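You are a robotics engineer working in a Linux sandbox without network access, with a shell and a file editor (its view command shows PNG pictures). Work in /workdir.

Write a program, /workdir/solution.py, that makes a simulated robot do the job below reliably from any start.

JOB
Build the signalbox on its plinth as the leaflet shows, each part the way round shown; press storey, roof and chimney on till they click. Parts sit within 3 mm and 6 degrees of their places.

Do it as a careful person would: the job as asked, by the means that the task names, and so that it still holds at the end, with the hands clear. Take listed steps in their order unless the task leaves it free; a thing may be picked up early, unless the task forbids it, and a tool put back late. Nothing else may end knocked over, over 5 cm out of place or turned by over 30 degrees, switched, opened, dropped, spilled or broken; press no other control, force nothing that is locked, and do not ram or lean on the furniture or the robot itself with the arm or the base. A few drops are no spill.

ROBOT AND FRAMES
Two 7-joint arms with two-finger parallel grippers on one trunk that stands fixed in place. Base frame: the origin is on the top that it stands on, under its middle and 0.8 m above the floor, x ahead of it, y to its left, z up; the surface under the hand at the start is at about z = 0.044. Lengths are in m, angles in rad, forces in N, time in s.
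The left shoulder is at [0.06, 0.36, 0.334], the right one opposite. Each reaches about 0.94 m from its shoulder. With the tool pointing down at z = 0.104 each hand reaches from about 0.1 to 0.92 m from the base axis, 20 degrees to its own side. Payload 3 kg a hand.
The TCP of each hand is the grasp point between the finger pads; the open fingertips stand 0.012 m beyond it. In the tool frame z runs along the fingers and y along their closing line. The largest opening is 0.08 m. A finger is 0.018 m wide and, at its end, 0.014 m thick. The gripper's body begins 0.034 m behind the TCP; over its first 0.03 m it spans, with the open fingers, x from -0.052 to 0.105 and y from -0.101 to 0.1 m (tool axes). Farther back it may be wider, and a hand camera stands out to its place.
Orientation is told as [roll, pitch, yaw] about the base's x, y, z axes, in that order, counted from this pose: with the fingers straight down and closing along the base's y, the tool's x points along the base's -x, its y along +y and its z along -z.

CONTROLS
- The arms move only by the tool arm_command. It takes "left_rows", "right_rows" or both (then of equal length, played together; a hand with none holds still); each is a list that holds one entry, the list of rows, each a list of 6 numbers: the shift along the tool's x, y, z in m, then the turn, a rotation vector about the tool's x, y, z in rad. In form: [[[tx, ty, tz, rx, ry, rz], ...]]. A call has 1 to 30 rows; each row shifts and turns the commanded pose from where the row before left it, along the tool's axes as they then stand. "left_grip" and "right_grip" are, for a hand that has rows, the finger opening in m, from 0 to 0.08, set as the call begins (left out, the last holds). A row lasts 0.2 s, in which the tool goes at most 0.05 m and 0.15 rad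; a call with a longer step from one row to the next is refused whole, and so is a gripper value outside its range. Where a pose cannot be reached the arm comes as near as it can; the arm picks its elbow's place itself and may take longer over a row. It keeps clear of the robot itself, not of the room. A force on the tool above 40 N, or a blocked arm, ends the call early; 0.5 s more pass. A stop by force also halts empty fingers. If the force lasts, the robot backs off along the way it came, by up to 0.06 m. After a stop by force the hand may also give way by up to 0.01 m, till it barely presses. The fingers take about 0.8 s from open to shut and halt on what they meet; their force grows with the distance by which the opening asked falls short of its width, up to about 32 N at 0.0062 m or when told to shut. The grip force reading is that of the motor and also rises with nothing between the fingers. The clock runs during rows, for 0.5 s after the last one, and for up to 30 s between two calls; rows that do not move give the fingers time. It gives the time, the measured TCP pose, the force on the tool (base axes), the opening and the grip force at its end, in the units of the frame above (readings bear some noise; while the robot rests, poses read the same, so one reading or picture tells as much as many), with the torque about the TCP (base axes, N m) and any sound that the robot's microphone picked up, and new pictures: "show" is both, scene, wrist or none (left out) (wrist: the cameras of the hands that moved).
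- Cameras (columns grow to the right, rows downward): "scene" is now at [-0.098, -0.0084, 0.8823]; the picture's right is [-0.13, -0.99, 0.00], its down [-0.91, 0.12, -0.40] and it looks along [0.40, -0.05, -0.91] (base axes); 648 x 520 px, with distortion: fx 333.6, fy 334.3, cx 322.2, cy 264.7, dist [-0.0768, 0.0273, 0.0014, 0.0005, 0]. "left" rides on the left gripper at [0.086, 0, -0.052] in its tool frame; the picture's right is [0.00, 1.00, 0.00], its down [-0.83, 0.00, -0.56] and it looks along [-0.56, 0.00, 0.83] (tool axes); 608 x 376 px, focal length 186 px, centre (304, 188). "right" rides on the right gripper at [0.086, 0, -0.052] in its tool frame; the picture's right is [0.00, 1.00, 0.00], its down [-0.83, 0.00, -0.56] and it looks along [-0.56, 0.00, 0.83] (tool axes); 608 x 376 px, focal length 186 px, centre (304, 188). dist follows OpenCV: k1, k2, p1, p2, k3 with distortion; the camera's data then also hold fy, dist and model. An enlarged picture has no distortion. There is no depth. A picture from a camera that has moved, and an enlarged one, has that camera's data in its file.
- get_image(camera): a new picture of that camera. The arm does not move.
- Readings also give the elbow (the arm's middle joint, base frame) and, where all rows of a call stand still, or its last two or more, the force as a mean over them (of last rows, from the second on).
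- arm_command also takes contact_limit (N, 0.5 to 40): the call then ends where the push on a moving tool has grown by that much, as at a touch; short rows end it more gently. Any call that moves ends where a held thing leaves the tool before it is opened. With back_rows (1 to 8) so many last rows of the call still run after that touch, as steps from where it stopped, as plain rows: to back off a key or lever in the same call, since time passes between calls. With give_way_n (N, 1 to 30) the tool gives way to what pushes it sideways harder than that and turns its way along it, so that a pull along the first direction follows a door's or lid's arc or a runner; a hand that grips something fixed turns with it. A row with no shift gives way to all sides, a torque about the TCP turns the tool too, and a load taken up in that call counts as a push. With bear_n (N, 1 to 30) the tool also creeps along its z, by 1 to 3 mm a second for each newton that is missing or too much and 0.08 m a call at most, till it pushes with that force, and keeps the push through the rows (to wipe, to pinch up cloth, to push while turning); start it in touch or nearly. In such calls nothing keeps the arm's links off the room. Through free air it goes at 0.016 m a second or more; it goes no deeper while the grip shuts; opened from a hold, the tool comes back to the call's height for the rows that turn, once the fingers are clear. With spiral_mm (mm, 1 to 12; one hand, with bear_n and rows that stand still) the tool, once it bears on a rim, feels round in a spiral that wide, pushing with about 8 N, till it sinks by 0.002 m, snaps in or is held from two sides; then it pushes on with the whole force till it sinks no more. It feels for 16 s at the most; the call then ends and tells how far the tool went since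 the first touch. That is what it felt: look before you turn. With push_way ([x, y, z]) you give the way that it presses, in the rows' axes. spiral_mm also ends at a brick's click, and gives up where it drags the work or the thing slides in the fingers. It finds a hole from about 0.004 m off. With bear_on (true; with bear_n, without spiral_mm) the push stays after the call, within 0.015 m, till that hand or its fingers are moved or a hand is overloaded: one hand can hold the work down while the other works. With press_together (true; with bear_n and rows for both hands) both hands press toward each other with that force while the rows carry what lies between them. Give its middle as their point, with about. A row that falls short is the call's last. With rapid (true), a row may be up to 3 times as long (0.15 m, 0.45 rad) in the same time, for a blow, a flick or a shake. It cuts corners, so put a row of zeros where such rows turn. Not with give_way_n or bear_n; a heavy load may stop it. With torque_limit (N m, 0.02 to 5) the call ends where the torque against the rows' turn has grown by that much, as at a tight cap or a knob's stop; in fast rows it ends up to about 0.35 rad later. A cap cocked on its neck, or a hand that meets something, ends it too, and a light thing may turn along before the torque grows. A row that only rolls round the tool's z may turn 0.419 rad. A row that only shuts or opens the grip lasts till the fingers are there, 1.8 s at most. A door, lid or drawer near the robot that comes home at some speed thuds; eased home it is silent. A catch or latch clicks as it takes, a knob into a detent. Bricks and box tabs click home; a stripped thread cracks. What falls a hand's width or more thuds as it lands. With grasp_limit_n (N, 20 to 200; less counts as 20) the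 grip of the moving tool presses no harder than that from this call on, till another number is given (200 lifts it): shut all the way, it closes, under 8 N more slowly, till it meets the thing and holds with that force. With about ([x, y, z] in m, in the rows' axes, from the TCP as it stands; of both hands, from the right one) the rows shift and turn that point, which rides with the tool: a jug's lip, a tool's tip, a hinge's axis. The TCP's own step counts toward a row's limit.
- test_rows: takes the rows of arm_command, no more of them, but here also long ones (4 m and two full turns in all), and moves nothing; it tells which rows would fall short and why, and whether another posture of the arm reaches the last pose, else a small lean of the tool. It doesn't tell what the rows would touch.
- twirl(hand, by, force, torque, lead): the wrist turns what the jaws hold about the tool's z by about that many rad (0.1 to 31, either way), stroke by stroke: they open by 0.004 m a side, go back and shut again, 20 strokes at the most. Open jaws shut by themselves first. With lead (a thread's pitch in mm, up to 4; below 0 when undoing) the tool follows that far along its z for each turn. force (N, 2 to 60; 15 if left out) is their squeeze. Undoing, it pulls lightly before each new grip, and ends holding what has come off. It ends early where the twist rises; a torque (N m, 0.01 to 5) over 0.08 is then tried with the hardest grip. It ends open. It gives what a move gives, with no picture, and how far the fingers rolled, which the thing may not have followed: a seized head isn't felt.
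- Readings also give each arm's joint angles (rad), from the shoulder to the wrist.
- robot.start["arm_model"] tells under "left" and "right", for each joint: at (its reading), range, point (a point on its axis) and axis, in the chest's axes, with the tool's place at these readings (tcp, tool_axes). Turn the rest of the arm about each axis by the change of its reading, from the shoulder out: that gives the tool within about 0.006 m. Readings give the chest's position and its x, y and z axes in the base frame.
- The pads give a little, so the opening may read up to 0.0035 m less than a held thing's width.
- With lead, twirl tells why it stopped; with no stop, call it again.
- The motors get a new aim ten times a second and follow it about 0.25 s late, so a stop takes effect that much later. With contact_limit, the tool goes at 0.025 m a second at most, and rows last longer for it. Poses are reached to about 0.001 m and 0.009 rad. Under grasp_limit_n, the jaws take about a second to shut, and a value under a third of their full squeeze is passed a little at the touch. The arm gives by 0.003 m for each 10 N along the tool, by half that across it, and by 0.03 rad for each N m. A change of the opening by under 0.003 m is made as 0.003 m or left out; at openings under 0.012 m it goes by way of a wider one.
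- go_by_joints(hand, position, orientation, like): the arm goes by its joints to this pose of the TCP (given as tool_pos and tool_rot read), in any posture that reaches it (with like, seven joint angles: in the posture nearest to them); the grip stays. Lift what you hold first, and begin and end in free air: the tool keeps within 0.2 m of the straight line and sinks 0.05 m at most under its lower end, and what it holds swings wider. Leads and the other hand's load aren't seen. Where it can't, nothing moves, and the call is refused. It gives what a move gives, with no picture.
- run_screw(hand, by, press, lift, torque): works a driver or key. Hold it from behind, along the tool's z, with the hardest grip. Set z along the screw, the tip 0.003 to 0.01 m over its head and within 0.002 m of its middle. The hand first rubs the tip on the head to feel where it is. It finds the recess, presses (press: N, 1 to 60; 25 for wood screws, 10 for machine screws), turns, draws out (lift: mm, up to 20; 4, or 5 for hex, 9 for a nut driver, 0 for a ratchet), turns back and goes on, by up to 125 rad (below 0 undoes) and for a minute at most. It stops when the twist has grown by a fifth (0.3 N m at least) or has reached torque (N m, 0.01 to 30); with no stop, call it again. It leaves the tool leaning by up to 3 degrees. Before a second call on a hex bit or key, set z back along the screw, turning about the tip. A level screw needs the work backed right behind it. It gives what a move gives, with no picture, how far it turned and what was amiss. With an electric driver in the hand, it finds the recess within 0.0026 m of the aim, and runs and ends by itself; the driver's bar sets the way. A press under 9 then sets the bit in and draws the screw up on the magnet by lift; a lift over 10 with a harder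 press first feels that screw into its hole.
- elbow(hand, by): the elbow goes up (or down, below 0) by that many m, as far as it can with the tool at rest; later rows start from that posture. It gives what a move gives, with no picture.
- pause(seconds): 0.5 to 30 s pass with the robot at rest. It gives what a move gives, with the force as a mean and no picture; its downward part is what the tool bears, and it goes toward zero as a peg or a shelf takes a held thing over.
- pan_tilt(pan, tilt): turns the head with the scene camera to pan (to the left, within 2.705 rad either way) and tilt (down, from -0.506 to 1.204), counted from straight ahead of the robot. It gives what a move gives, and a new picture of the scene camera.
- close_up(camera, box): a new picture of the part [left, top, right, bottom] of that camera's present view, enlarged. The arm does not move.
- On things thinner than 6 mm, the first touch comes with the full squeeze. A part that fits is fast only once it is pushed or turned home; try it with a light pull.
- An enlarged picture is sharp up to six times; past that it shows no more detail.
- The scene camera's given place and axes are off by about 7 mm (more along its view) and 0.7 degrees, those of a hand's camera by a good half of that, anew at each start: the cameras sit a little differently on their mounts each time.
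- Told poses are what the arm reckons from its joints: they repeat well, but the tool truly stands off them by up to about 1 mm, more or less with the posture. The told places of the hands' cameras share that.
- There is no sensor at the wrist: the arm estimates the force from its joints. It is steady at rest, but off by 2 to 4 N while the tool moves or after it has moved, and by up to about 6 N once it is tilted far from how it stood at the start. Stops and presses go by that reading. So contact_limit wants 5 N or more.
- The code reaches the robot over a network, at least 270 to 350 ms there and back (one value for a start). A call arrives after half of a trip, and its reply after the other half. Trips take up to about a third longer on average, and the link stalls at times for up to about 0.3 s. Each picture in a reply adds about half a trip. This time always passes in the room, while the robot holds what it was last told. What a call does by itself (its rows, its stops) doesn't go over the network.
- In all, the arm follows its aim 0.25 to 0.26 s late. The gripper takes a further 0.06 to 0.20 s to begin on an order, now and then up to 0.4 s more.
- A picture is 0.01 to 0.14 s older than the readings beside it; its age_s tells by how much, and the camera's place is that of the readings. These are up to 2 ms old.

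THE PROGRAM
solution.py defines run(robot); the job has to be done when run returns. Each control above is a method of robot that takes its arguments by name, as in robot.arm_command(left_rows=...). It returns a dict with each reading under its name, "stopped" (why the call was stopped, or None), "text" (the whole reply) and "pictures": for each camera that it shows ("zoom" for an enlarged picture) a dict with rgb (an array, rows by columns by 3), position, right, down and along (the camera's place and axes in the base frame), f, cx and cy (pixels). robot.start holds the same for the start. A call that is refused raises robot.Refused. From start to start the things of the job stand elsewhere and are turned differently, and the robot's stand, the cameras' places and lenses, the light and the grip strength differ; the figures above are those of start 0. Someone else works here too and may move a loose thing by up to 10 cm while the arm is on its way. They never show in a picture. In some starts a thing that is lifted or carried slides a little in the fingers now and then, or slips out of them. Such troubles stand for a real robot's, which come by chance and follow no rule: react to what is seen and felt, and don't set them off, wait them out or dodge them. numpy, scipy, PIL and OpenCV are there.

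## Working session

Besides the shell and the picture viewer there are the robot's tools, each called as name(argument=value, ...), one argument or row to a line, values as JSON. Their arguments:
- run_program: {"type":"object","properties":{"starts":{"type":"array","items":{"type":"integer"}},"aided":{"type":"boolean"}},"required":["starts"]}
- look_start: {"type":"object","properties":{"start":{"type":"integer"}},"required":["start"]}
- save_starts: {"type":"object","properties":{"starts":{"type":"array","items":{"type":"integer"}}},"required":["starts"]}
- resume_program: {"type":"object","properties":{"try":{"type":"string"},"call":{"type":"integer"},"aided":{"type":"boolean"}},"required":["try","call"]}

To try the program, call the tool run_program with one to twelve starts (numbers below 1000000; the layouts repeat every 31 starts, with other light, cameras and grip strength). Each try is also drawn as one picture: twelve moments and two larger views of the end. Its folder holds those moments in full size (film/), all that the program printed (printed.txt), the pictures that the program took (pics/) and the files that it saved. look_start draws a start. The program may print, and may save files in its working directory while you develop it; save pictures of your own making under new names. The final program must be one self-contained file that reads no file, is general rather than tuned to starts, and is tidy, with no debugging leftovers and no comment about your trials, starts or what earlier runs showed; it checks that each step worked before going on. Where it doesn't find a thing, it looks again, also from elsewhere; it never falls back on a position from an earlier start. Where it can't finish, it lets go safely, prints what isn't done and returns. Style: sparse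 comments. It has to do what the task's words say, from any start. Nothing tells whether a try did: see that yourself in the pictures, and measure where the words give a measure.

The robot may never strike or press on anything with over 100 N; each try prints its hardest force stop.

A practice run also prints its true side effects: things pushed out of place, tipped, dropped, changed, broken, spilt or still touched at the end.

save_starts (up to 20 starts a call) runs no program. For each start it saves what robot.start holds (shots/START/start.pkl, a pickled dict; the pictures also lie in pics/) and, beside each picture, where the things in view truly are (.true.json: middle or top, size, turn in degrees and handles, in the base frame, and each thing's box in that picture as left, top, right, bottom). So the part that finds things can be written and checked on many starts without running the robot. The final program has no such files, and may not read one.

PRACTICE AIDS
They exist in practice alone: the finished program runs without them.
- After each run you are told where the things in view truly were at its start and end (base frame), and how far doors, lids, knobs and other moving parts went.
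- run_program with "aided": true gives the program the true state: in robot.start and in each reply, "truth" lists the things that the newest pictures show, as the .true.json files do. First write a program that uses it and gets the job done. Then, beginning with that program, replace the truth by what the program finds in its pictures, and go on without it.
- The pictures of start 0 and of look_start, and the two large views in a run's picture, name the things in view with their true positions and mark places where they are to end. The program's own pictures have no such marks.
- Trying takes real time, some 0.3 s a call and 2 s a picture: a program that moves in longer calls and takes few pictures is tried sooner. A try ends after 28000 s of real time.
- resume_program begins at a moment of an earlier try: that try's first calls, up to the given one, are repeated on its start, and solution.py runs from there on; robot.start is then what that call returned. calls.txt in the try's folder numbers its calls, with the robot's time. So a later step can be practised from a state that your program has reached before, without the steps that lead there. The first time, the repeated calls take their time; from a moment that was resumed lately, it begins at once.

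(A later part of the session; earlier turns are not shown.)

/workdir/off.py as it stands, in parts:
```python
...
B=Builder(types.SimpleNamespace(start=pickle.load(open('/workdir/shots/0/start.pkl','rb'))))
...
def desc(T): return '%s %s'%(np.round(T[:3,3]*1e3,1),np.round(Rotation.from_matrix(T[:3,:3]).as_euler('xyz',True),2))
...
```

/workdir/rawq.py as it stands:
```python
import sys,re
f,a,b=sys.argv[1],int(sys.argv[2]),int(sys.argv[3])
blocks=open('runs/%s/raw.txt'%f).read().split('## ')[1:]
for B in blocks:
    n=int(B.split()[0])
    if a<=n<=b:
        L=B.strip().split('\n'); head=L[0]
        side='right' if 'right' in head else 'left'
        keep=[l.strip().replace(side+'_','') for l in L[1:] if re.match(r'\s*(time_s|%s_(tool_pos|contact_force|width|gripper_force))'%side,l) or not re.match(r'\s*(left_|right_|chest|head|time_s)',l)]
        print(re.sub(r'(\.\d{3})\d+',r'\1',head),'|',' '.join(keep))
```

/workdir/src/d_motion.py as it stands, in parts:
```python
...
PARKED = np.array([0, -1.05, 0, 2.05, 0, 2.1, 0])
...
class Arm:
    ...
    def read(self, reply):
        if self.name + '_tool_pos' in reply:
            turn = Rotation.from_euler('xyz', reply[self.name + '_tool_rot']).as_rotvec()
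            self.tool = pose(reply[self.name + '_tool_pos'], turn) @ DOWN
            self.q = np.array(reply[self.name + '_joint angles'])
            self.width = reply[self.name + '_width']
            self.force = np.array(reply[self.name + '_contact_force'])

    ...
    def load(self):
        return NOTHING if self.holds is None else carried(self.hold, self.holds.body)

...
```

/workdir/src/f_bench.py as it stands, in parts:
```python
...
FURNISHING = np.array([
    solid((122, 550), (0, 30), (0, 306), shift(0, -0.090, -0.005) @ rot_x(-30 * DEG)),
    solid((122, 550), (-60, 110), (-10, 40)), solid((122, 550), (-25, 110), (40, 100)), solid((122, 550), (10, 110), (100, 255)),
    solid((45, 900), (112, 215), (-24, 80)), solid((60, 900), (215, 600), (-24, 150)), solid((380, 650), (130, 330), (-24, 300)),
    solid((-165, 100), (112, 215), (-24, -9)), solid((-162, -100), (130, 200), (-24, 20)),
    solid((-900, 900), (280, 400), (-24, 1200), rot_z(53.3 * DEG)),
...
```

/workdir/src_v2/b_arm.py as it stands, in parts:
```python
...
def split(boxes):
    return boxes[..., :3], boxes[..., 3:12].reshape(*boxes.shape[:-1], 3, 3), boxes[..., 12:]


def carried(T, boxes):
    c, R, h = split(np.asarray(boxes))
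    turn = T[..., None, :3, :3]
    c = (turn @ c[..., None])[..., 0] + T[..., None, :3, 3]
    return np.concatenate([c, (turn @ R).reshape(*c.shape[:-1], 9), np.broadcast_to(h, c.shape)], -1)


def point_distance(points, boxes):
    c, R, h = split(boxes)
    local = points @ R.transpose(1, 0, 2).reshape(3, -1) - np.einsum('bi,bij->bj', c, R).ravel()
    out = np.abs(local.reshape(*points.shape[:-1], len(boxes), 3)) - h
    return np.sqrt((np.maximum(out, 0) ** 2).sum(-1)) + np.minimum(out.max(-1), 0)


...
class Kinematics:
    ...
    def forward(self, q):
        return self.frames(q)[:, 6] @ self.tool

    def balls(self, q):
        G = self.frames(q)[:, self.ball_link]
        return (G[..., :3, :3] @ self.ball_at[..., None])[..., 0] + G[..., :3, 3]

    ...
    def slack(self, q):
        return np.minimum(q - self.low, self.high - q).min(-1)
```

```bash
cd /workdir && cat > v4.py <<'E'
from off import *
M=[m+[f[9:16]] for f in sorted(glob.glob('runs/020*/moves.pkl')) for m in pickle.load(open(f,'rb'))]
import collections
print(collections.Counter((h,ref) for h,a,b,o,w,ref,f in M if np.abs(b-PARKED).max()<1e-6))
for h,a,b,o,w,ref,f in [m for m in M if np.abs(m[2]-PARKED).max()<1e-6][:14]: print(h,ref,np.round(a,2))
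print('other refusals')
for h,a,b,o,w,ref,f in [m for m in M if np.abs(m[2]-PARKED).max()>1e-6 and m[5]][::6]: print(h[0],np.round(a,2),np.round(b,2))
E
python3 v4.py
```

```text
Counter({('right', True): 134, ('right', False): 120, ('left', True): 78, ('left', False): 69})
right True [ 0.15 -0.13  0.23  2.25  0.03  1.02  0.36]
right True [ 0.1  -0.59  0.1   2.15  0.01  1.56  0.18]
right False [ 0.04 -0.82  0.06  2.1   0.01  1.83  0.09]
left True [ 1.15 -0.37 -0.38  2.37  0.08  1.17 -1.86]
left True [ 0.56 -0.71 -0.19  2.22  0.04  1.63 -0.93]
left False [ 0.28 -0.88 -0.09  2.13  0.02  1.86 -0.46]
right True [ 0.36 -0.24  0.14  1.76 -0.12  1.78 -0.56]
right True [ 0.17 -0.65  0.08  1.91 -0.06  1.94 -0.27]
right False [ 0.09 -0.85  0.04  1.98 -0.03  2.02 -0.13]
right True [ 0.18 -0.11  0.04  1.59  0.26  1.94 -1.12]
right True [ 0.06 -0.58  0.05  1.82  0.13  2.02 -0.56]
right False [ 0.04 -0.82  0.02  1.94  0.07  2.06 -0.28]
right True [ 0.25 -0.27  0.18  1.7  -0.05  1.88 -1.4 ]
right True [ 0.12 -0.66  0.09  1.88 -0.03  1.99 -0.7 ]
other refusals
l [ 1.05 -0.32  0.34  2.79 -1.09  0.98 -2.7 ] [ 1.03 -0.49  0.36  2.83 -0.76  1.3  -2.39]
r [ 0.31 -1.37  1.18  2.86  1.24  0.59 -0.2 ] [ 0.23 -1.24  1.28  2.82  1.37  0.44 -0.28]
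r [-1.08  0.5   1.82  2.74  2.65 -0.48 -1.25] [-1.01  0.43  1.27  2.8   2.63 -0.39 -1.62]
l [ 0.44  0.35  0.79  1.92 -0.68  1.29 -2.  ] [ 0.48  1.21  1.05  1.56 -1.25  0.85 -2.79]
r [ 0.04 -0.95 -0.12  2.19  0.94  1.72  0.11] [ 0.93 -1.01 -0.51  2.41  1.41  0.85  0.59]
r [ 0.44  0.1   0.41  1.52 -0.37  1.68  0.22] [ 0.94  1.25  0.75  0.98 -0.73  1.25  0.42]
r [ 0.84  1.14  0.81  1.04 -0.8   1.34 -2.52] [ 0.88  1.31  0.89  0.97 -0.88  1.3  -2.68]
r [ 0.45  0.12  0.42  1.52 -0.42  1.69 -1.34] [ 0.9   1.29  0.84  0.98 -0.83  1.28 -2.68]
r [ 0.83  0.94  0.62  1.12 -0.61  1.35  0.37] [ 0.95  1.23  0.71  0.98 -0.7   1.24  0.42]
l [-0.2   0.08  0.49  2.82  2.77 -0.36 -3.11] [-0.26  0.22  0.49  2.82  2.65 -0.26 -2.88]
r [ 0.51 -1.04  0.03  2.21 -0.88  1.68 -0.61] [ 0.16 -1.12  0.29  2.45 -1.27  0.79 -1.61]
r [ 0.88 -0.3  -0.03  3.02  1.62 -0.09 -1.28] [ 1.02  0.21  0.34  2.34 -1.63  1.3  -0.63]
```

```bash
cd /workdir && python3 rawq.py 020_start45 179 182 | cut -c1-520; sed -n 76,84p runs/020_start45/notes.txt | cut -c1-200; python3 rawq.py 020_start39 488 491 | cut -c1-520; sed -n 225,232p runs/020_start39/notes.txt | cut -c1-200; python3 - <<'E'
import pickle,numpy as np
np.set_printoptions(suppress=True,precision=2)
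import re
for f,n in (('020_start45',181),('020_start39',490)):
    for b in open('/workdir/runs/%s/raw.txt'%f).read().split('## ')[1:]:
        if n-1<=int(b.split()[0])<=n: print(re.findall(r'(\w+joint angles: .*|\w+_elbow.*)',b))
E
```

```text
179 go_by_joints {'hand': 'right', 'position': [0.414, 0.158, 0.170]}  | time_s: 382.2 tool_pos: [0.4143, 0.1586, 0.1707] contact_force: [-0.3, 0.6, 1.0] width: 0.0036 gripper_force: 29.0
180 go_by_joints {'hand': 'right', 'position': [0.427, 0.132, 0.143]}  | time_s: 383.5 tool_pos: [0.4276, 0.1325, 0.1434] contact_force: [1.2, -0.2, -0.2] width: 0.0036 gripper_force: 28.7
181 go_by_joints {'hand': 'left', 'position': [0.281, 0.211, 0.808]}  | time_s: 388.3 tool_pos: [0.3379, 0.2614, 0.884] contact_force: [1.8, -1.3, -0.8] width: 0.0136 gripper_force: 0.1 the left forearm leant on something, up to 61 N stops so far: 1 stopped (left hand): the arm was blocked; the commanded pose is now the measured one
[166 349s p50] grasp right 0.98 way 0 merit 0.98 onward 1.0 seat [ 0.   0.  39.5] [  0.   0. 180.]
[174 372s p51] before grasp 0.94 432 [ 0.25 -0.69  0.14  0.27 -0.35 -0.34]
[176 377s p51] gripped 3.6 4.0 [-0.8 -0.5  2.7]
[178 379s p51] deliver seat 0.54 [-52.   0.   0.] [  0.   0. -90.]
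[181 388s p51] stop stopped (left hand): the arm was blocked ['the left forearm leant on something, up to 61 N', 'stops so far: 1']
[181 388s p51] TROUBLE stopped (left hand): the arm was blocked; the commanded pose is now the measured one
[182 388s p52] gauge 0.84 388 [-13.15   0.71   1.46   0.25 -29.55   0.39] [0.64 0.62 0.62 0.65]
[182 388s p52] deliver None 0 None
[183 391s p52] stop None ['stops so far: 1']
488 go_by_joints {'hand': 'right', 'position': [0.282, -0.021, 0.297]}  | time_s: 1109.0 tool_pos: [0.2818, -0.0221, 0.2979] contact_force: [-1.3, -0.2, -0.7] width: 0.0632 gripper_force: 30.6
489 arm_command {'left_rows': 1, 'left_grip': 0.032}  | time_s: 1110.4 tool_pos: [0.2018, 0.3595, 0.6366] contact_force: [-0.8, 0.0, -0.1] width: 0.032 gripper_force: 0.0 left joints allow a turn about the tool's z of: [6.283, -4.712]
490 go_by_joints {'hand': 'left', 'position': [0.332, 0.076, 0.745]}  | time_s: 1113.5 tool_pos: [0.2709, 0.1995, 0.8599] contact_force: [-3.4, -0.4, -1.5] width: 0.032 gripper_force: 0.0 the left wrist leant on something, up to 19 N stops so far: 1 stopped (left hand): the arm was blocked; the commanded pose is now the measured one
[475 1060s p123] grasp right 0.14 way 0 merit 0.68 onward 0.21 meeting [-13.5  17.4  32. ] [ 90.   0. -90.]
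[482 1096s p124] before grasp 0.96 381 [-1.87  1.38  0.17  0.22  0.73 -0.14]
[484 1101s p124] gripped 63.2 64.0 [-1.7 -1.5  0.8]
[486 1104s p124] deliver meeting 0.13 [  25.6 -118.7  267.6] [ -68.2   44.7 -157.1]
[490 1114s p124] stop stopped (left hand): the arm was blocked ['the left wrist leant on something, up to 19 N', 'stops so far: 1']
[490 1114s p124] TROUBLE stopped (left hand): the arm was blocked; the commanded pose is now the measured one
[491 1114s p125] gauge 0.99 337 [ 0.22  0.85 -0.23 -0.04  0.25  0.04] [0.88 0.55 0.53 0.83]
[491 1114s p125] deliver stage 0.05 [   7.3 -137.4    1. ] [44.9 90.   0. ]
['left_joint angles: [0.003, -1.052, 0.0, 2.053, -0.002, 2.098, 0.0]', 'left_elbow: [-0.1739, 0.361, 0.5621]', 'right_joint angles: [1.653, 0.607, -0.775, 1.943, 0.574, 0.831, 0.559]', 'right_elbow: [0.0991, -0.127, 0.5598]']
['left_joint angles: [1.48, -1.189, -0.295, 1.988, 2.244, -0.164, -2.335]', 'left_elbow: [0.0603, 0.6251, 0.525]', 'right_joint angles: [1.653, 0.607, -0.777, 1.943, 0.574, 0.831, 0.56]', 'right_elbow: [0.0989, -0.1277, 0.5599]']
['left_joint angles: [0.003, -1.049, 0.0, 2.049, 0.0, 2.103, 0.002]', 'left_elbow: [-0.1731, 0.3609, 0.5629]', 'right_joint angles: [0.7, -0.482, 0.072, 2.756, 1.089, 0.883, -1.56]', 'right_elbow: [-0.0, -0.403, 0.6519]']
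['left_joint angles: [0.747, -0.99, -0.276, 2.049, 1.044, 1.169, -1.119]', 'left_elbow: [-0.086, 0.526, 0.5742]', 'right_joint angles: [0.7, -0.482, 0.072, 2.756, 1.089, 0.885, -1.56]', 'right_elbow: [-0.0, -0.403, 0.6519]']
```

```bash
cd /workdir && ls runs/020_start45/film runs/020_start39/film | tr '\n' ' '; python3 - <<'E'
from off import *
for q in ([1.48, -1.189, -0.295, 1.988, 2.244, -0.164, -2.335],[0.747, -0.99, -0.276, 2.049, 1.044, 1.169, -1.119]):
    k=B.left.kin;b=k.balls(np.array(q))[0];print(np.round(np.c_[b,k.ball_size][5:18]*1e3).astype(int).tolist())
print(np.round(np.c_[k.balls(PARKED)[0],k.ball_size][5:18]*1e3).astype(int).tolist())
for s in (45,39):
    L=load('020_start%d'%s);print(desc(L[-1]['poses']['plinth'][0]))
a=cv2.imread('runs/020_start45/film/'+sorted(os.listdir('runs/020_start45/film'))[4]);print(a.shape);cv2.imwrite('v/a.png',a)
E
```

```text
runs/020_start39/film: 00_0s.png 01_57s.png 02_116s.png 03_210s.png 04_333s.png 05_513s.png 06_703s.png 07_924s.png 08_1144s.png 09_1410s.png 10_1735s.png 11_2052s.png  runs/020_start45/film: 00_0s.png 01_51s.png 02_100s.png 03_185s.png 04_295s.png 05_460s.png 06_708s.png 07_884s.png 08_1091s.png 09_1346s.png 10_1660s.png 11_2023s.png [[112, 636, 510, 68], [8, 614, 540, 68], [79, 654, 612, 62], [99, 613, 652, 62], [122, 566, 698, 60], [170, 546, 759, 50], [212, 519, 817, 45], [235, 472, 863, 58], [191, 424, 837, 55], [254, 397, 780, 50], [228, 439, 748, 50], [218, 418, 803, 55], [279, 357, 810, 60]]
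[[-57, 571, 561, 68], [-117, 482, 587, 68], [-75, 544, 665, 62], [-28, 520, 693, 62], [28, 492, 725, 60], [62, 462, 792, 50], [102, 433, 850, 45], [158, 405, 882, 58], [194, 407, 822, 55], [269, 389, 867, 50], [269, 449, 869, 50], [231, 408, 845, 55], [270, 334, 865, 60]]
[[-173, 415, 563, 68], [-173, 305, 563, 68], [-181, 360, 656, 62], [-130, 360, 689, 62], [-71, 360, 726, 60], [-12, 320, 764, 50], [47, 290, 802, 45], [106, 290, 840, 58], [106, 360, 840, 55], [194, 360, 827, 50], [192, 360, 887, 50], [149, 360, 843, 55], [196, 360, 772, 60]]
[428.   80.2  24. ] [  0.     0.   -89.96]
[429.3  29.3  24. ] [  0.     0.   -90.09]
(400, 640, 3)
```

View /workdir/v/a.png

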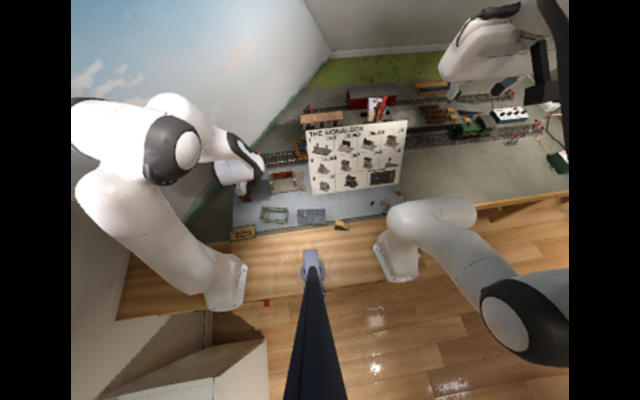

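```bash
cd /workdir && cat > v7.py <<'E'
from off import *
for s,qq in ((45,[1.48, -1.189, -0.295, 1.988, 2.244, -0.164, -2.335]),(39,[0.747, -0.99, -0.276, 2.049, 1.044, 1.169, -1.119])):
    L=load('020_start%d'%s);K=L[-1]['poses']['plinth'][0];wall=carried(K,FURNISHING[9:10]);del L
    M=pickle.load(open('runs/020_start%d/moves.pkl'%s,'rb'));k=B.left.kin;qq=np.array(qq)
    best=min((m for m in M if m[0]=='left' and not m[5]),key=lambda m:np.linalg.norm(np.linspace(m[1],m[2],50)-qq,axis=1).min())
    Q=np.linspace(best[1],best[2],50);d=np.linalg.norm(Q-qq,axis=1)
    print(s,np.round(best[1],2),np.round(best[2],2),'off line',d.min().round(2),'at',d.argmin())
    m=point_distance(k.balls(Q),wall)[...,0]-k.ball_size
    print(np.round(m.min(1)[::4]*1e3),m.argmin(1)[::4],'at stop',np.round((point_distance(k.balls(qq),wall)[0,:,0]-k.ball_size)*1e3))
rows=[]
for s in (36,38,39,41,45,51,61):
    L=load('020_start%d'%s);K=L[-1]['poses']['plinth'][0];wall=carried(K,FURNISHING[9:10]);del L
    for m in pickle.load(open('runs/020_start%d/moves.pkl'%s,'rb')):
        if m[5]: continue
        k=getattr(B,m[0]).kin;b=k.balls(np.linspace(m[1],m[2],30));d=point_distance(b,wall)[...,0]-k.ball_size
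        i,j=np.unravel_index(d.argmin(),d.shape)
        if d.min()<0.035: rows.append((round(b[i,j,2]*1e3),round(d.min()*1e3),int(j),s))
print(sorted(set(rows))[::2])
E
python3 v7.py
```

```text
45 [ 1.48 -1.19 -0.3   1.99  2.24 -0.16 -2.34] [ 1.38 -0.95 -0.2   1.8   2.31 -0.15 -2.25] off line 0.0 at 0
[-45. -41. -36. -32. -28. -23. -19. -14. -10.  -5.  -1.   4.   9.] [5 5 5 5 5 5 5 5 5 5 5 5 5] at stop [163. 243. 137.  82.  28. -45.  34. -34. -13.  13.  11.  12.  23.  91.  80.  61.  80.  87. 112.  61. 174. 185. 124. 189.]
39 [ 0.75 -0.99 -0.28  2.05  1.04  1.17 -1.12] [ 0.72 -1.06 -0.22  2.07  1.05  1.17 -1.05] off line 0.0 at 0
[-10.  -8.  -7.  -5.  -3.  -1.   1.   3.   5.   7.   9.  11.  13.] [15 15 15 15 15 15 15 15 15 15 15 15 15] at stop [105. 224. 165. 158. 151.  69. 176. 108.  99.  90. 103. 107.  84.  63.  38. -10.  40.  71. 128.  89. 173. 152. 179. 226.]Traceback (most recent call last):
  File "/workdir/v7.py", line 12, in <module>
    L=load('020_start%d'%s);K=L[-1]['poses']['plinth'][0];wall=carried(K,FURNISHING[9:10]);del L
  File "/workdir/dev.py", line 4, in load
    def load(run): return pickle.load(open(f'/workdir/runs/{run}/log.pkl','rb'))
                                      ~~~~^^^^^^^^^^^^^^^^^^^^^^^^^^^^^^^^^^^^^
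FileNotFoundError: [Errno 2] No such file or directory: '/workdir/runs/020_start38/log.pkl'
```

```bash
cd /workdir && cat > v7.py <<'E'
from off import *
import re,ast
for s,qq in ((45,[1.48, -1.189, -0.295, 1.988, 2.244, -0.164, -2.335]),(39,[0.747, -0.99, -0.276, 2.049, 1.044, 1.169, -1.119])):
    L=load('020_start%d'%s);K=L[-1]['poses']['plinth'][0];wall=carried(K,FURNISHING[9:10]);del L
    M=[m for m in pickle.load(open('runs/020_start%d/moves.pkl'%s,'rb')) if m[0]=='left'];k=B.left.kin;qq=np.array(qq)
    i=next(i for i,m in enumerate(M) if np.abs(m[1]-qq).max()<0.01)
    for m in M[i-3:i]:
        Q=np.linspace(m[1],m[2],20);d=np.linalg.norm(Q-qq,axis=1)
        print(s,m[5],np.round(m[1],2),np.round(m[2],2),'off line',d.min().round(2),'at',d.argmin(),np.round((point_distance(k.balls(Q),wall)[...,0]-k.ball_size).min(1)[::4]*1e3))
# how far do arrivals differ from like?
for s in (36,39,41,45,51,61):
    M=[m for m in pickle.load(open('runs/020_start%d/moves.pkl'%s,'rb')) if not m[5]]
    Bk=[b for b in open('runs/020_start%d/raw.txt'%s).read().split('## ')[1:] if b.split()[1]=='go_by_joints'];j=0;out=[]
    for b in Bk:
        h=re.search(r"'hand': '(\w+)'",b).group(1);pos=np.array(ast.literal_eval(re.search(r"'position': (\[[^\]]*\])",b).group(1)))
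        while np.linalg.norm(getattr(B,M[j][0]).kin.forward(M[j][2])[0,:3,3]-pos)>0.002: j+=1
        q=np.array(ast.literal_eval(re.search(h+r'_joint angles: (\[[^\]]*\])',b).group(1)));e=np.abs(q-M[j][2]).max()
        if e>0.06: out.append((b.split()[0],h[0],round(e,2),np.round(M[j][2],1).tolist(),np.round(q,1).tolist()))
        j+=1
    print(s,len(Bk),len(out));[print('   ',o) for o in out if o[2]>0.15]
E
python3 v7.py
```

```text
45 False [ 0.57 -0.51 -0.23  2.16 -0.09  1.83 -1.  ] [ 0.29 -0.78 -0.12  2.1  -0.05  1.97 -0.5 ] off line 3.54 at 0 [49. 36. 26. 20. 18.]
45 False [ 0.28 -0.78 -0.12  2.1  -0.04  1.97 -0.5 ] [ 0.   -1.05  0.    2.05  0.    2.1   0.  ] off line 3.84 at 0 [19. 26. 36. 52. 71.]
45 False [ 0.   -1.05  0.    2.05 -0.    2.1   0.  ] [ 0.51 -1.2  -0.11  2.41  1.42  0.78 -0.93] off line 2.17 at 19 [ 88. 105. 132. 110.  87.]
39 False [ 0.03 -0.68  0.58  2.33  0.02  1.4   0.85] [ 0.01 -0.87  0.29  2.19  0.01  1.75  0.42] off line 2.16 at 19 [115. 115. 115. 116. 104.]
39 False [ 0.02 -0.87  0.29  2.19  0.01  1.75  0.43] [ 0.   -1.05  0.    2.05  0.    2.1   0.  ] off line 1.96 at 19 [94. 81. 70. 61. 54.]
39 False [ 0.   -1.05  0.    2.05  0.    2.1   0.  ] [ 0.62 -0.88 -0.02  2.32  1.38  0.79 -0.61] off line 0.76 at 16 [50. 65. 94. 83. 77.]
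36 325 23
    ('269', 'r', np.float64(0.63), [0.7, -1.7, 0.7, 3.0, 0.5, 1.0, 0.2], [1.1, -1.5, 0.4, 3.0, -0.1, 0.9, 0.7])
    ('436', 'r', np.float64(0.39), [-0.4, 0.0, -0.4, 2.6, -1.9, 1.0, -0.3], [-0.8, 0.0, 0.0, 2.7, -1.9, 1.0, -0.3])
39 387 66
    ('13', 'l', np.float64(0.33), [1.5, -0.0, -0.8, 2.1, -0.0, 1.1, -2.4], [1.1, -0.0, -0.4, 2.1, -0.0, 1.1, -2.4])
    ('419', 'r', np.float64(0.34), [-1.4, -0.2, 0.8, 2.8, 2.8, -0.3, -3.6], [-1.0, -0.1, 0.5, 2.8, 2.7, -0.3, -3.4])
    ('490', 'l', np.float64(0.51), [0.6, -0.9, -0.0, 2.3, 1.4, 0.8, -0.6], [0.7, -1.0, -0.3, 2.0, 1.0, 1.2, -1.1])
    ('519', 'r', np.float64(0.43), [0.5, -1.0, -0.3, 2.2, 0.7, 1.5, 0.3], [0.0, -0.9, -0.1, 2.2, 0.9, 1.7, 0.1])
    ('618', 'r', np.float64(0.16), [2.1, 0.1, -1.2, 2.3, -0.3, 1.0, 0.1], [2.0, 0.1, -1.0, 2.3, -0.3, 1.0, 0.2])
    ('704', 'r', np.float64(0.18), [2.1, 0.1, -1.2, 2.3, -0.3, 1.0, 0.1], [1.9, 0.1, -1.0, 2.3, -0.3, 1.0, 0.2])
    ('719', 'r', np.float64(0.16), [2.1, -0.5, -0.5, 3.0, 2.1, -0.5, -0.7], [1.9, -0.5, -0.3, 3.0, 2.2, -0.5, -0.8])
    ('772', 'r', np.float64(0.2), [2.1, 0.1, -1.2, 2.3, -0.3, 1.0, 0.1], [1.9, 0.1, -1.0, 2.3, -0.3, 1.0, 0.2])
    ('806', 'r', np.float64(0.16), [2.1, 0.1, -1.2, 2.3, -0.3, 1.0, 0.1], [2.0, 0.1, -1.0, 2.3, -0.3, 1.0, 0.2])
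    ('847', 'r', np.float64(0.17), [2.3, 0.1, -1.2, 2.5, -1.1, 0.6, -3.6], [2.1, 0.1, -1.0, 2.5, -1.1, 0.6, -3.6])
41 225 35
    ('259', 'l', np.float64(0.32), [0.7, -0.0, -0.4, 2.7, 0.9, 0.6, -1.6], [1.0, -0.0, -0.7, 2.7, 0.9, 0.6, -1.6])
    ('418', 'l', np.float64(0.22), [-0.4, -0.1, 0.7, 2.8, 2.8, -0.5, -3.3], [-0.2, -0.0, 0.5, 2.8, 2.8, -0.5, -3.2])
45 333 47
    ('181', 'l', np.float64(1.4), [0.5, -1.2, -0.1, 2.4, 1.4, 0.8, -0.9], [1.5, -1.2, -0.3, 2.0, 2.2, -0.2, -2.3])
    ('239', 'l', np.float64(0.21), [2.3, 0.3, -1.9, 2.6, -2.8, -0.5, 1.8], [2.2, 0.4, -1.9, 2.6, -2.7, -0.6, 1.6])
    ('265', 'r', np.float64(0.43), [0.1, -1.1, 0.1, 2.3, -0.6, 1.4, -0.8], [0.5, -1.0, 0.0, 2.2, -0.9, 1.7, -0.6])
    ('491', 'r', np.float64(0.17), [-0.1, -0.0, -0.2, 2.1, -2.5, 0.8, -1.2], [0.1, -0.0, -0.4, 2.1, -2.5, 0.8, -1.2])
51 360 45
61 300 27
    ('267', 'r', np.float64(0.16), [2.0, -0.1, -1.1, 2.6, -0.2, 1.4, 1.7], [1.8, -0.1, -0.9, 2.6, -0.2, 1.4, 1.7])
    ('268', 'r', np.float64(0.16), [2.0, 0.0, -1.0, 2.6, -0.1, 1.2, 1.7], [1.8, 0.0, -0.9, 2.6, -0.1, 1.2, 1.7])
```

```bash
cd /workdir && cat > v7.py <<'E'
from off import *
import re,ast
R=[]
for s in (36,39,41,45,51,61):
    M=pickle.load(open('runs/020_start%d/moves.pkl'%s,'rb'))
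    Bk=[b for b in open('runs/020_start%d/raw.txt'%s).read().split('## ')[1:] if b.split()[1]=='go_by_joints'];j=0
    for m in M:
        q=None;dt=0
        if not m[5]:
            b=Bk[j];pos=np.array(ast.literal_eval(re.search(r"'position': (\[[^\]]*\])",b).group(1)))
            if np.linalg.norm(getattr(B,m[0]).kin.forward(m[2])[0,:3,3]-pos)>0.002: continue
            q=np.array(ast.literal_eval(re.search(m[0]+r'_joint angles: (\[[^\]]*\])',b).group(1)));j+=1
        R.append((m[0],m[1],m[2],m[3],m[5],q))
pickle.dump(R,open('gbj.pkl','wb'))
def dev(r):
    if r[4]: return -1
    d=r[5]-r[2];d[[0,2]]=(d[0]+d[2]*np.cos(r[2][1])),d[2]*np.sin(r[2][1]);return np.abs(d).max()
E=np.array([np.r_[getattr(B,r[0]).kin.balls(r[2])[0,5:7].mean(0),r[2][1],dev(r),np.abs(r[2]-r[1]).max(),getattr(B,r[0]).kin.slack(r[2])] for r in R])
for name,c,bins in (('q2',3,[-1.8,-1.2,-1.06,-1.04,-1,-.95,-.9,-.85,-.8,-.7,-.5,0,.5,1,1.2,1.8]),('ex',0,[-.3,-.2,-.175,-.17,-.15,-.13,-.11,-.09,-.05,0,.5]),('slack',6,[0,.04,.07,.1,.15,.2,.3,2])):
    print(name)
    for a,b in zip(bins,bins[1:]):
        w=(E[:,c]>=a)&(E[:,c]<b);big=w&(E[:,5]>0.45)
        print('  %.3f..%.3f n %d refused %d dev>.12 %d | big n %d refused %d dev %d'%(a,b,w.sum(),(E[w,4]<0).sum(),(E[w,4]>.12).sum(),big.sum(),(E[big,4]<0).sum(),(E[big,4]>.12).sum()))
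E
python3 v7.py
```

```text
q2
  -1.800..-1.200 n 18 refused 1 dev>.12 2 | big n 13 refused 0 dev 2
  -1.200..-1.060 n 21 refused 5 dev>.12 1 | big n 15 refused 2 dev 1
  -1.060..-1.040 n 402 refused 212 dev>.12 0 | big n 292 refused 196 dev 0
  -1.040..-1.000 n 11 refused 2 dev>.12 1 | big n 9 refused 2 dev 1
  -1.000..-0.950 n 13 refused 4 dev>.12 0 | big n 11 refused 3 dev 0
  -0.950..-0.900 n 8 refused 2 dev>.12 1 | big n 3 refused 1 dev 0
  -0.900..-0.850 n 55 refused 2 dev>.12 1 | big n 26 refused 2 dev 1
  -0.850..-0.800 n 52 refused 0 dev>.12 0 | big n 14 refused 0 dev 0
  -0.800..-0.700 n 83 refused 3 dev>.12 1 | big n 50 refused 2 dev 1
  -0.700..-0.500 n 140 refused 0 dev>.12 1 | big n 119 refused 0 dev 1
  -0.500..0.000 n 580 refused 7 dev>.12 1 | big n 487 refused 3 dev 1
  0.000..0.500 n 543 refused 16 dev>.12 3 | big n 363 refused 11 dev 2
  0.500..1.000 n 202 refused 2 dev>.12 0 | big n 127 refused 2 dev 0
  1.000..1.200 n 51 refused 0 dev>.12 0 | big n 44 refused 0 dev 0
  1.200..1.800 n 31 refused 24 dev>.12 0 | big n 17 refused 13 dev 0
ex
  -0.300..-0.200 n 8 refused 4 dev>.12 1 | big n 4 refused 0 dev 1
  -0.200..-0.175 n 13 refused 6 dev>.12 1 | big n 11 refused 5 dev 1
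  -0.175..-0.170 n 401 refused 212 dev>.12 0 | big n 292 refused 196 dev 0
  -0.170..-0.150 n 2 refused 0 dev>.12 1 | big n 2 refused 0 dev 1
  -0.150..-0.130 n 15 refused 0 dev>.12 1 | big n 5 refused 0 dev 1
  -0.130..-0.110 n 80 refused 0 dev>.12 0 | big n 22 refused 0 dev 0
  -0.110..-0.090 n 50 refused 0 dev>.12 1 | big n 26 refused 0 dev 1
  -0.090..-0.050 n 91 refused 0 dev>.12 0 | big n 67 refused 0 dev 0
  -0.050..0.000 n 156 refused 12 dev>.12 0 | big n 115 refused 8 dev 0
  0.000..0.500 n 1394 refused 46 dev>.12 7 | big n 1046 refused 28 dev 5
slack
  0.000..0.040 n 55 refused 4 dev>.12 5 | big n 48 refused 4 dev 5
  0.040..0.070 n 9 refused 0 dev>.12 0 | big n 9 refused 0 dev 0
  0.070..0.100 n 12 refused 0 dev>.12 0 | big n 9 refused 0 dev 0
  0.100..0.150 n 28 refused 0 dev>.12 1 | big n 15 refused 0 dev 1
  0.150..0.200 n 45 refused 5 dev>.12 1 | big n 27 refused 2 dev 0
  0.200..0.300 n 177 refused 11 dev>.12 0 | big n 120 refused 2 dev 0
  0.300..2.000 n 1884 refused 260 dev>.12 5 | big n 1362 refused 229 dev 4
```

```bash
cd /workdir && cat > v8.py <<'E'
from off import *
R=pickle.load(open('gbj.pkl','rb'))
def dev(r):
    if r[4]: return -1
    d=r[5]-r[2];d[[0,2]]=(d[0]+d[2]*np.cos(r[2][1])),d[2]*np.sin(r[2][1]);return np.abs(d).max()
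rows=[]
for r in R:
    if r[2][1]<-0.83 and np.abs(r[2]-PARKED).max()>1e-6 and np.abs(r[2]-r[1]).max()>.45:
        k=getattr(B,r[0]).kin;b=k.balls(r[2])[0];sh=k.points[0];e=b[5:7].mean(0)-sh;w=b[13]-sh
        rows.append((round(np.hypot(*w[:2])*1e3),r[0][0],round(dev(r),2),np.round(r[2],1).tolist(),np.round(e*1e3).astype(int).tolist(),np.round(w*1e3).astype(int).tolist()))
for r in sorted(rows):
    if r[2]<0 or r[2]>.12: print('BAD',*r)
print([ (r[0],r[4][0],r[4][2]) for r in sorted(rows) if 0<=r[2]<=.12])
for r in R:
    if np.abs(r[2]-PARKED).max()<1e-6 and not r[4] and np.abs(r[2]-r[1]).max()>.9: print(r[0][0],np.round(r[1],1),end=';')
E
python3 v8.py | cut -c1-1800
```

```text
BAD 77 l 1.4 [0.5, -1.2, -0.1, 2.4, 1.4, 0.8, -0.9] [-227, 137, 190] [76, 8, 403]
BAD 101 r 0.37 [0.1, -1.1, 0.1, 2.3, -0.6, 1.4, -0.8] [-241, -7, 221] [73, 70, 443]
BAD 144 r 0.63 [0.7, -1.7, 0.7, 3.0, 0.5, 1.0, 0.2] [-276, -172, 22] [-68, 126, 170]
BAD 145 r 0.36 [0.5, -1.0, -0.3, 2.2, 0.7, 1.5, 0.3] [-196, -122, 231] [132, -58, 438]
BAD 151 r -1 [0.2, -1.1, 0.3, 2.5, -1.3, 0.8, -1.6] [-250, -17, 210] [80, 128, 368]
BAD 151 r -1 [0.2, -1.1, 0.3, 2.5, -1.3, 0.8, -1.6] [-250, -17, 210] [80, 128, 368]
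BAD 177 l 0.51 [0.6, -0.9, -0.0, 2.3, 1.4, 0.8, -0.6] [-155, 114, 264] [150, -95, 398]
BAD 184 l -1 [1.1, -0.9, 0.0, 2.6, -0.6, 1.7, -1.7] [-94, 182, 255] [81, -166, 308]
BAD 197 l -1 [1.5, -0.9, 0.0, 2.8, -0.8, 1.6, -2.2] [-22, 193, 262] [17, -196, 232]
BAD 197 l -1 [1.5, -0.9, 0.0, 2.8, -0.8, 1.6, -2.2] [-22, 193, 262] [17, -196, 232]
BAD 227 r -1 [0.9, -1.0, -0.5, 2.4, 1.4, 0.8, 0.6] [-104, -209, 229] [225, -26, 342]
BAD 227 r -1 [0.9, -1.0, -0.5, 2.4, 1.4, 0.8, 0.6] [-104, -209, 229] [225, -26, 342]
BAD 317 r -1 [-0.1, -1.0, 1.6, 2.7, 1.9, 0.1, -0.6] [-257, 99, 175] [9, 317, -14]
BAD 317 r -1 [-0.1, -1.0, 1.6, 2.7, 1.9, 0.1, -0.6] [-257, 99, 175] [9, 317, -14]
BAD 317 r -1 [-0.1, -1.0, 1.6, 2.7, 1.9, 0.1, -0.6] [-257, 99, 175] [9, 317, -14]
[(6, -247, 214), (6, -247, 214), (6, -247, 214), (58, -166, 240), (103, -119, 132), (105, -89, 150), (107, -115, 152), (128, -245, 215), (153, -181, 265), (153, -181, 265), (153, -181, 265), (154, -160, 246), (156, -181, 236), (158, -157, 233), (159, -139, 236), (161, -4, 231), (164, -181, 271), (166, -62, 242), (167, -189, 263), (168, -79, 214), (170, -169, 269), (172, -175, 273), (173, -181, 247), (173, -167, 248), (177, -171, 261), (180, -259, 197), (181, -45, 265), (181, -148, 263), (183, -193, 261), (184, -82, 267), (186, -177, 266), (186, -78, 208), (187, -267, 183), (188, -179, 269), (189, -178, 269), (189, -178, 269), (190, -155, 231), (193, -187, 267), (193, -159, 263), (194, -156, 264), (195, -174, 258), (202, -217, 231), (203, -189, 263), (203, -178, 263), (205, -207, 253), (208, -123, 258), (213, -131, 266), (223, -164, 229), (225, -264, 164), (229, -195, 261), (252, -173, 259), (253, -308, 106), (271, 18, 223), (273, 138, 213), (285, 216, 162), (289, -63, 243), (290, 240, 86), (293, 82, 178), (293, 102, 147), (296, 94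, 162), (299, 124, 129), (306, 227, 92), (320, 243, 148), (324, 278, 61), (330, 189, 207), (354, 258, 96)]
l [ 1.6 -0.8  0.1  2.8 -0.8  1.6  0.9];r [ 1.1 -1.1 -0.5  2.8 -0.   1.7 -2.2];l [ 0.3  0.5  0.3  1.2 -0.1  2.1 -1.6];r [ 0.5 -0.7  0.5  2.7 -0.2  1.7 -2.5];r [-0.3  1.1  1.2  1.2 -0.3  1.7 -3.3];r [-0.3  1.1  1.2  1.2 -0.3  1.8 -3.3];r [-0.3  1.1  1.2  1.2 -0.3  1.8 -3.3];r [-0.3  1.1  1.2  1.2 -0.3  1.8 -3.3];r [-0.3  1.1  1.2  1.2 -0.3  1.8 -3.3];r [-0.4 -0.8  0.6  2.8  1.1  1.3 -0.4];r [-0.3  1.1  1.2  1.2 -0.3  1.8 -3.3];r [-0.3  1.1  1.2  1.2 -0.3  1.8 -3.3];r [-0.3  1.1  1.2  1.2 -0.3  1.8 -3.3];r [-0.3  1.1  1.2  1.2 -0.3  1.8 -3.3];r [-0.   0.8  0.4  1.2  0.4  1.7 -2.3];r [ 0.4 -0.8 -0.2  2.4 -1.1  0.9  0.8];r [ 0.9 -0.8 -0.4  2.3 -0.3  2.  -0.1];r [ 0.  -0.6  1.   2.6 -0.2  1.6 -0.8];l [-0.2 -0.8  0.4  2.3  0.3  1.6 -1.2];l [ 0.4  0.7  0.5  0.9 -0.2  2.2 -1.4];r [ 0.8 -0.9  0.2  3.   0.2  0.9 -3.1];l [ 0.7 -1.1 -0.2  2.1  1.   1.2 -1.1];r [ 0.9 -1.   0.1  3.   0.1  1.  -1.5];l [-0.1 -0.8  0.4  2.5  0.8  1.6 -1.3];l [ 0.5  0.4  0.1  1.3  0.3  1.9 -2.4];l [ 0.6  0.4  0.1  1.3  0.3  1.9 -2.5];l [ 0.6  0.4  0.1  1.3  0.3  1.9 -2.4];l [ 1.  -0.9  0.3  2.8  0.2  1.1  0.7];r [ 1.  -0.7 -0.5  2.3 -0.3  1.5  0.7];l [ 0.7 -1.  -0.1  1.9  1.1  1.  -1.1];r [ 1.1 -1.1 -0.3  2.7 -0.3  1.8 -1.1];r [ 0.6 -0.9 -0.1  2.5  1.   1.  -1. ];l [ 0.5 -1.  -0.1  3.  -0.4  1.  -2.1];r [-1.  -0.9  0.7  2.4  0.4  1.9 -1. ];l [ 0.3  0.5  0.3  1.2 -0.1  2.1 -1.6];r [-0.3  1.1  1.2  1.2 -0.3  1.7 -3.3];r [-0.3  1.1  1.2  1.2 -0.3  1.7 -3.3];r [-0.3  1.1  1.2  1.2 -0.3  1.7 -3.3];r [-0.3  1.1  1.2  1.2 -0.3  1.7 -3.3];r [-0.3  1.1  1.2  1.2 -0.3  1.8 -3.3];r [-0.3  1.1  1.2  1.2 -0.3  1.8 -3.3];r [-0.3  1.1  1.2  1.2 -0.3  1.7 -3.3];r [-0.3  1.1  1.2  1.2 -0.3  1.8 -3.3];r [-0.3  1.1  1.2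  1.2 -0.3  1.8 -3.3];r [-0.3  1.1  1.2  1.2 -0.3  1.8 -3.3];r [-0.3  1.1  1.2  1.2 -0.3  1.7 -3.3];r [-0.
```

```bash
cd /workdir && grep -v "stops so far" runs/020_start45/notes.txt | sed -n 81,100p | cut -c1-170; echo; sed -n 80,95p runs/020_start38/notes.txt | cut -c1-170; grep -h "=====" runs/020_start{36,61}/notes.txt | awk '{printf "%s %s%s | ",$2,$5,$6} END{print ""}'; grep -h misfit runs/020_start{36,39,61}/notes.txt | cut -d' ' -f4-30 | cut -d']' -f1 | sort -k2 -n | head -8
```

```text
[182 388s p52] gauge 0.84 388 [-13.15   0.71   1.46   0.25 -29.55   0.39] [0.64 0.62 0.62 0.65]
[182 388s p52] deliver None 0 None
[200 426s p54] examine door wall 0.83 [0.98 0.95] [0.44 0.25]
[200 426s p54] found door wall [ 265.7 -159.8   14.5] [  -0.1   -0.1 -180. ] off truth [-1.2  0.2  0.5] [0.96 0.92]
[200 426s p54] grasp left 0.98 way 0 merit 0.98 onward 1.0 seat [ 0.   0.  39.5] [0. 0. 0.]
[200 426s p54] grasp left 0.98 way 0 merit 0.98 onward 1.0 seat [ 0.   0.  39.5] [0. 0. 0.]
[207 446s p55] before grasp 1.0 390 [-0.06  0.86  0.06 -0.01 -0.16 -0.08]
[209 451s p55] gripped 3.6 4.0 [-0.2 -0.9  1.2]
[211 453s p55] deliver seat 0.71 [-52.   0.   0.] [ 0.  0. 90.]
[217 465s p56] steady left 0.94 471 [0.36 0.02 0.2  0.07 0.14 0.04]
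[218 465s p57] steady right 0.92 503 [0.91 0.25 0.04 0.09 0.03 0.01]
[218 465s p57] gauge 0.9 443 [-0.56  0.1   0.32 -0.1   0.18 -0.08] [0.84 0.79 0.79 0.79]
[219 467s p57] lower None
[220 467s p58] steady left 0.96 453 [ 0.26  0.27 -0.1   0.04  0.16  0.06]
[221 467s p59] steady right 0.93 521 [ 0.99  0.25 -0.06  0.06  0.05  0.02]
[221 467s p59] gauge 0.92 452 [-0.03  0.2   0.04 -0.01 -0.1   0.02] [0.86 0.81 0.62 0.7 ]
[223 472s p59]   at [ 0.33 -0.3  55.21  0.08  0.02 -0.04] [-0.9 -1.9 -0.7]
[225 479s p59]   at [ 0.13 -0.4   0.21  0.08 -0.1  -0.04] [-0.3 -1.6  6.1]
[228 482s p60] steady left 0.97 516 [0.13 0.13 0.1  0.08 0.16 0.13]
[229 482s p61] steady right 0.97 468 [ 0.89  0.26 -0.11  0.06  0.04  0.1 ]

[181 398s p53] steady left 0.85 552 [ 1.08 -0.63 -0.46  0.06 -0.05  0.09]
[181 398s p53] gauge 0.97 308 [ -6.17   0.     2.88  -0.   -14.56   0.09] [0.78 0.8  0.78 0.8 ]
[181 398s p53] TROUBLE the door wall has slid in the fingers
[182 398s p54] gauge 0.96 214 [ 1.38  0.11 -0.52 -0.08  0.21 -0.13] [0.82 0.66 0.68 0.65]
[182 398s p54] deliver seat 0.57 [-52.   0.   0.] [  0.   0. -90.]
[188 419s p55] steady right 0.91 432 [ 0.4  -0.33  0.03  0.11 -0.07  0.01]
[189 419s p56] steady left 0.88 745 [ 0.89 -0.96 -0.42 -0.04 -0.03  0.12]
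[189 419s p56] gauge 0.82 405 [ 2.21  0.39 -2.59  0.04 13.04 -0.02] [0.59 0.67 0.67 0.67]
[190 423s p56] lower None
[191 423s p57] steady right 0.9 477 [ 0.23 -0.2   0.02  0.1  -0.03  0.1 ]
[192 423s p58] steady left 0.87 737 [ 0.95 -1.   -0.2  -0.07 -0.05  0.16]
[192 423s p58] gauge 0.81 360 [ 1.56 -0.29  1.24  0.1   1.5   0.08] [0.74 0.69 0.69 0.69]
[193 425s p58] lower None
[194 425s p59] steady right 0.91 454 [ 0.33 -0.21 -0.25  0.12 -0.01  0.09]
[195 425s p60] steady left 0.85 736 [ 0.88 -0.99 -0.27 -0.08 -0.04  0.18]
[195 425s p60] gauge 0.87 355 [-0.56 -0.18  0.02  0.07 -0.03  0.05] [0.78 0.73 0.73 0.71]
117s longblind | 202s shortblind | 265s windowwall | 336s doorwall | 419s floor | 508s heater | 624s leverframe | 754s storey | 856s roof | 935s chimney | 1072s stairs | 106s longblind | 191s shortblind | 252s windowwall | 322s doorwall | 403s floor | 473s heater | 557s leverframe | 680s storey | 769s roof | 864s chimney | 986s stairs | 
misfit 0.69 692 [-0.12 -0.03  0.51 -0.47 -0.39 -0.14
misfit 0.71 2974 [ 0.12 -0.35  1.1  -0.12 -0.17 -0.08
misfit 0.76 695 [ 0.62  0.11  0.46 -0.14  0.6   0.04
misfit 0.78 689 [ 0.22  0.07  0.29 -0.32  0.14 -0.03
misfit 0.85 2718 [0.21 0.44 0.42 0.13 0.04 0.21
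misfit 0.86 1065 [ 0.11 -0.42  0.18 -0.02  0.23  0.16
misfit 0.86 2623 [-0.17  0.09  0.37 -0.02  0.06 -0.09
misfit 0.86 439 [ 0.31 -0.2   0.04  0.05  0.41  0.01
```

```bash
cd /workdir && sed -n 74,80p runs/020_start38/notes.txt | cut -c1-150; ls runs/020_start38/pics | grep -E "^(17[89]|18[0-9])" | tr '\n' ' '; tail -3 runs/020_start38/printed.txt; python3 - <<'E'
import cv2,glob,numpy as np
f=sorted(glob.glob('/workdir/runs/020_start38/pics/*.png'))
g=[x for x in f if x.split('/')[-1][:3] in('180','181','188','189')]
cv2.imwrite('/workdir/v/a.png',np.vstack([np.hstack([cv2.imread(x) for x in g[:2]]),np.hstack([cv2.imread(x) for x in g[2:4]])]))
E
```

```text
[163 357s p50] grasp right 0.98 way 0 merit 0.98 onward 1.0 seat [ 0.   0.  39.5] [0. 0. 0.]
[163 357s p50] grasp right 0.95 way 0 merit 0.97 onward 0.99 seat [-1.1  0.  40.5] [ 0. -6.  0.]
[171 379s p51] before grasp 1.0 210 [-0.48  0.31  0.54  0.12  0.04 -0.09]
[173 384s p51] gripped 3.5 4.0 [-0.4  1.5  0.7]
[175 387s p51] deliver seat 0.57 [-52.   0.   0.] [ 0.  0. 90.]
[180 398s p52] steady right 0.92 472 [ 0.48 -0.37 -0.    0.04  0.07  0.1 ]
[181 398s p53] steady left 0.85 552 [ 1.08 -0.63 -0.46  0.06 -0.05  0.09]
185_zoom.json 185_zoom.png 186_zoom.json 186_zoom.png 188_zoom.json 188_zoom.png 189_zoom.json 189_zoom.png 659s the right arm did not get through
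700s the left arm did not get through
729s the left arm did not get throughTraceback (most recent call last):
  File "<stdin>", line 4, in <module>
    return _nx.concatenate(arrs, 1, dtype=dtype, casting=casting)
           ~~~~~~~~~~~~~~~^^^^^^^^^^^^^^^^^^^^^^^^^^^^^^^^^^^^^^^
ValueError: need at least one array to concatenate
```

View /workdir/v/a.png

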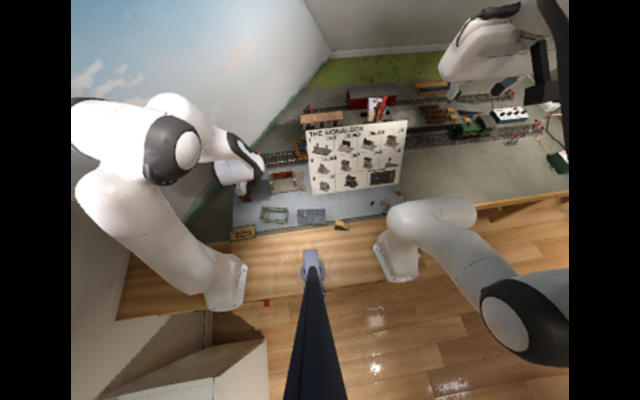

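```bash
cd /workdir && python3 - <<'E'
import cv2,glob,numpy as np
f=sorted(glob.glob('/workdir/runs/020_start38/pics/*.png'))
g=[x for x in f if 185<=int(x.split('/')[-1][:3])<=210];print([x[-12:-9] for x in g])
im=[cv2.resize(cv2.imread(x),None,fx=.6,fy=.6,interpolation=cv2.INTER_AREA) for x in g[:9]]
cv2.imwrite('/workdir/v/a.png',np.vstack([np.hstack(im[k:k+3]) for k in range(0,len(im)-2,3)]))
E
grep -n close_up runs/020_start38/calls.txt | awk '$2>380 && $2<430' | cut -d: -f2 | tr '\n' ';'
```

```text
['185', '186', '188', '189', '197', '198', '203', '206']
180 397.9 s close_up;181 398.4 s close_up;182 399.3 s close_up;188 419.4 s close_up;189 419.9 s close_up;191 422.9 s close_up;192 423.6 s close_up;194 425.6 s close_up;195 426.2 s close_up;
```

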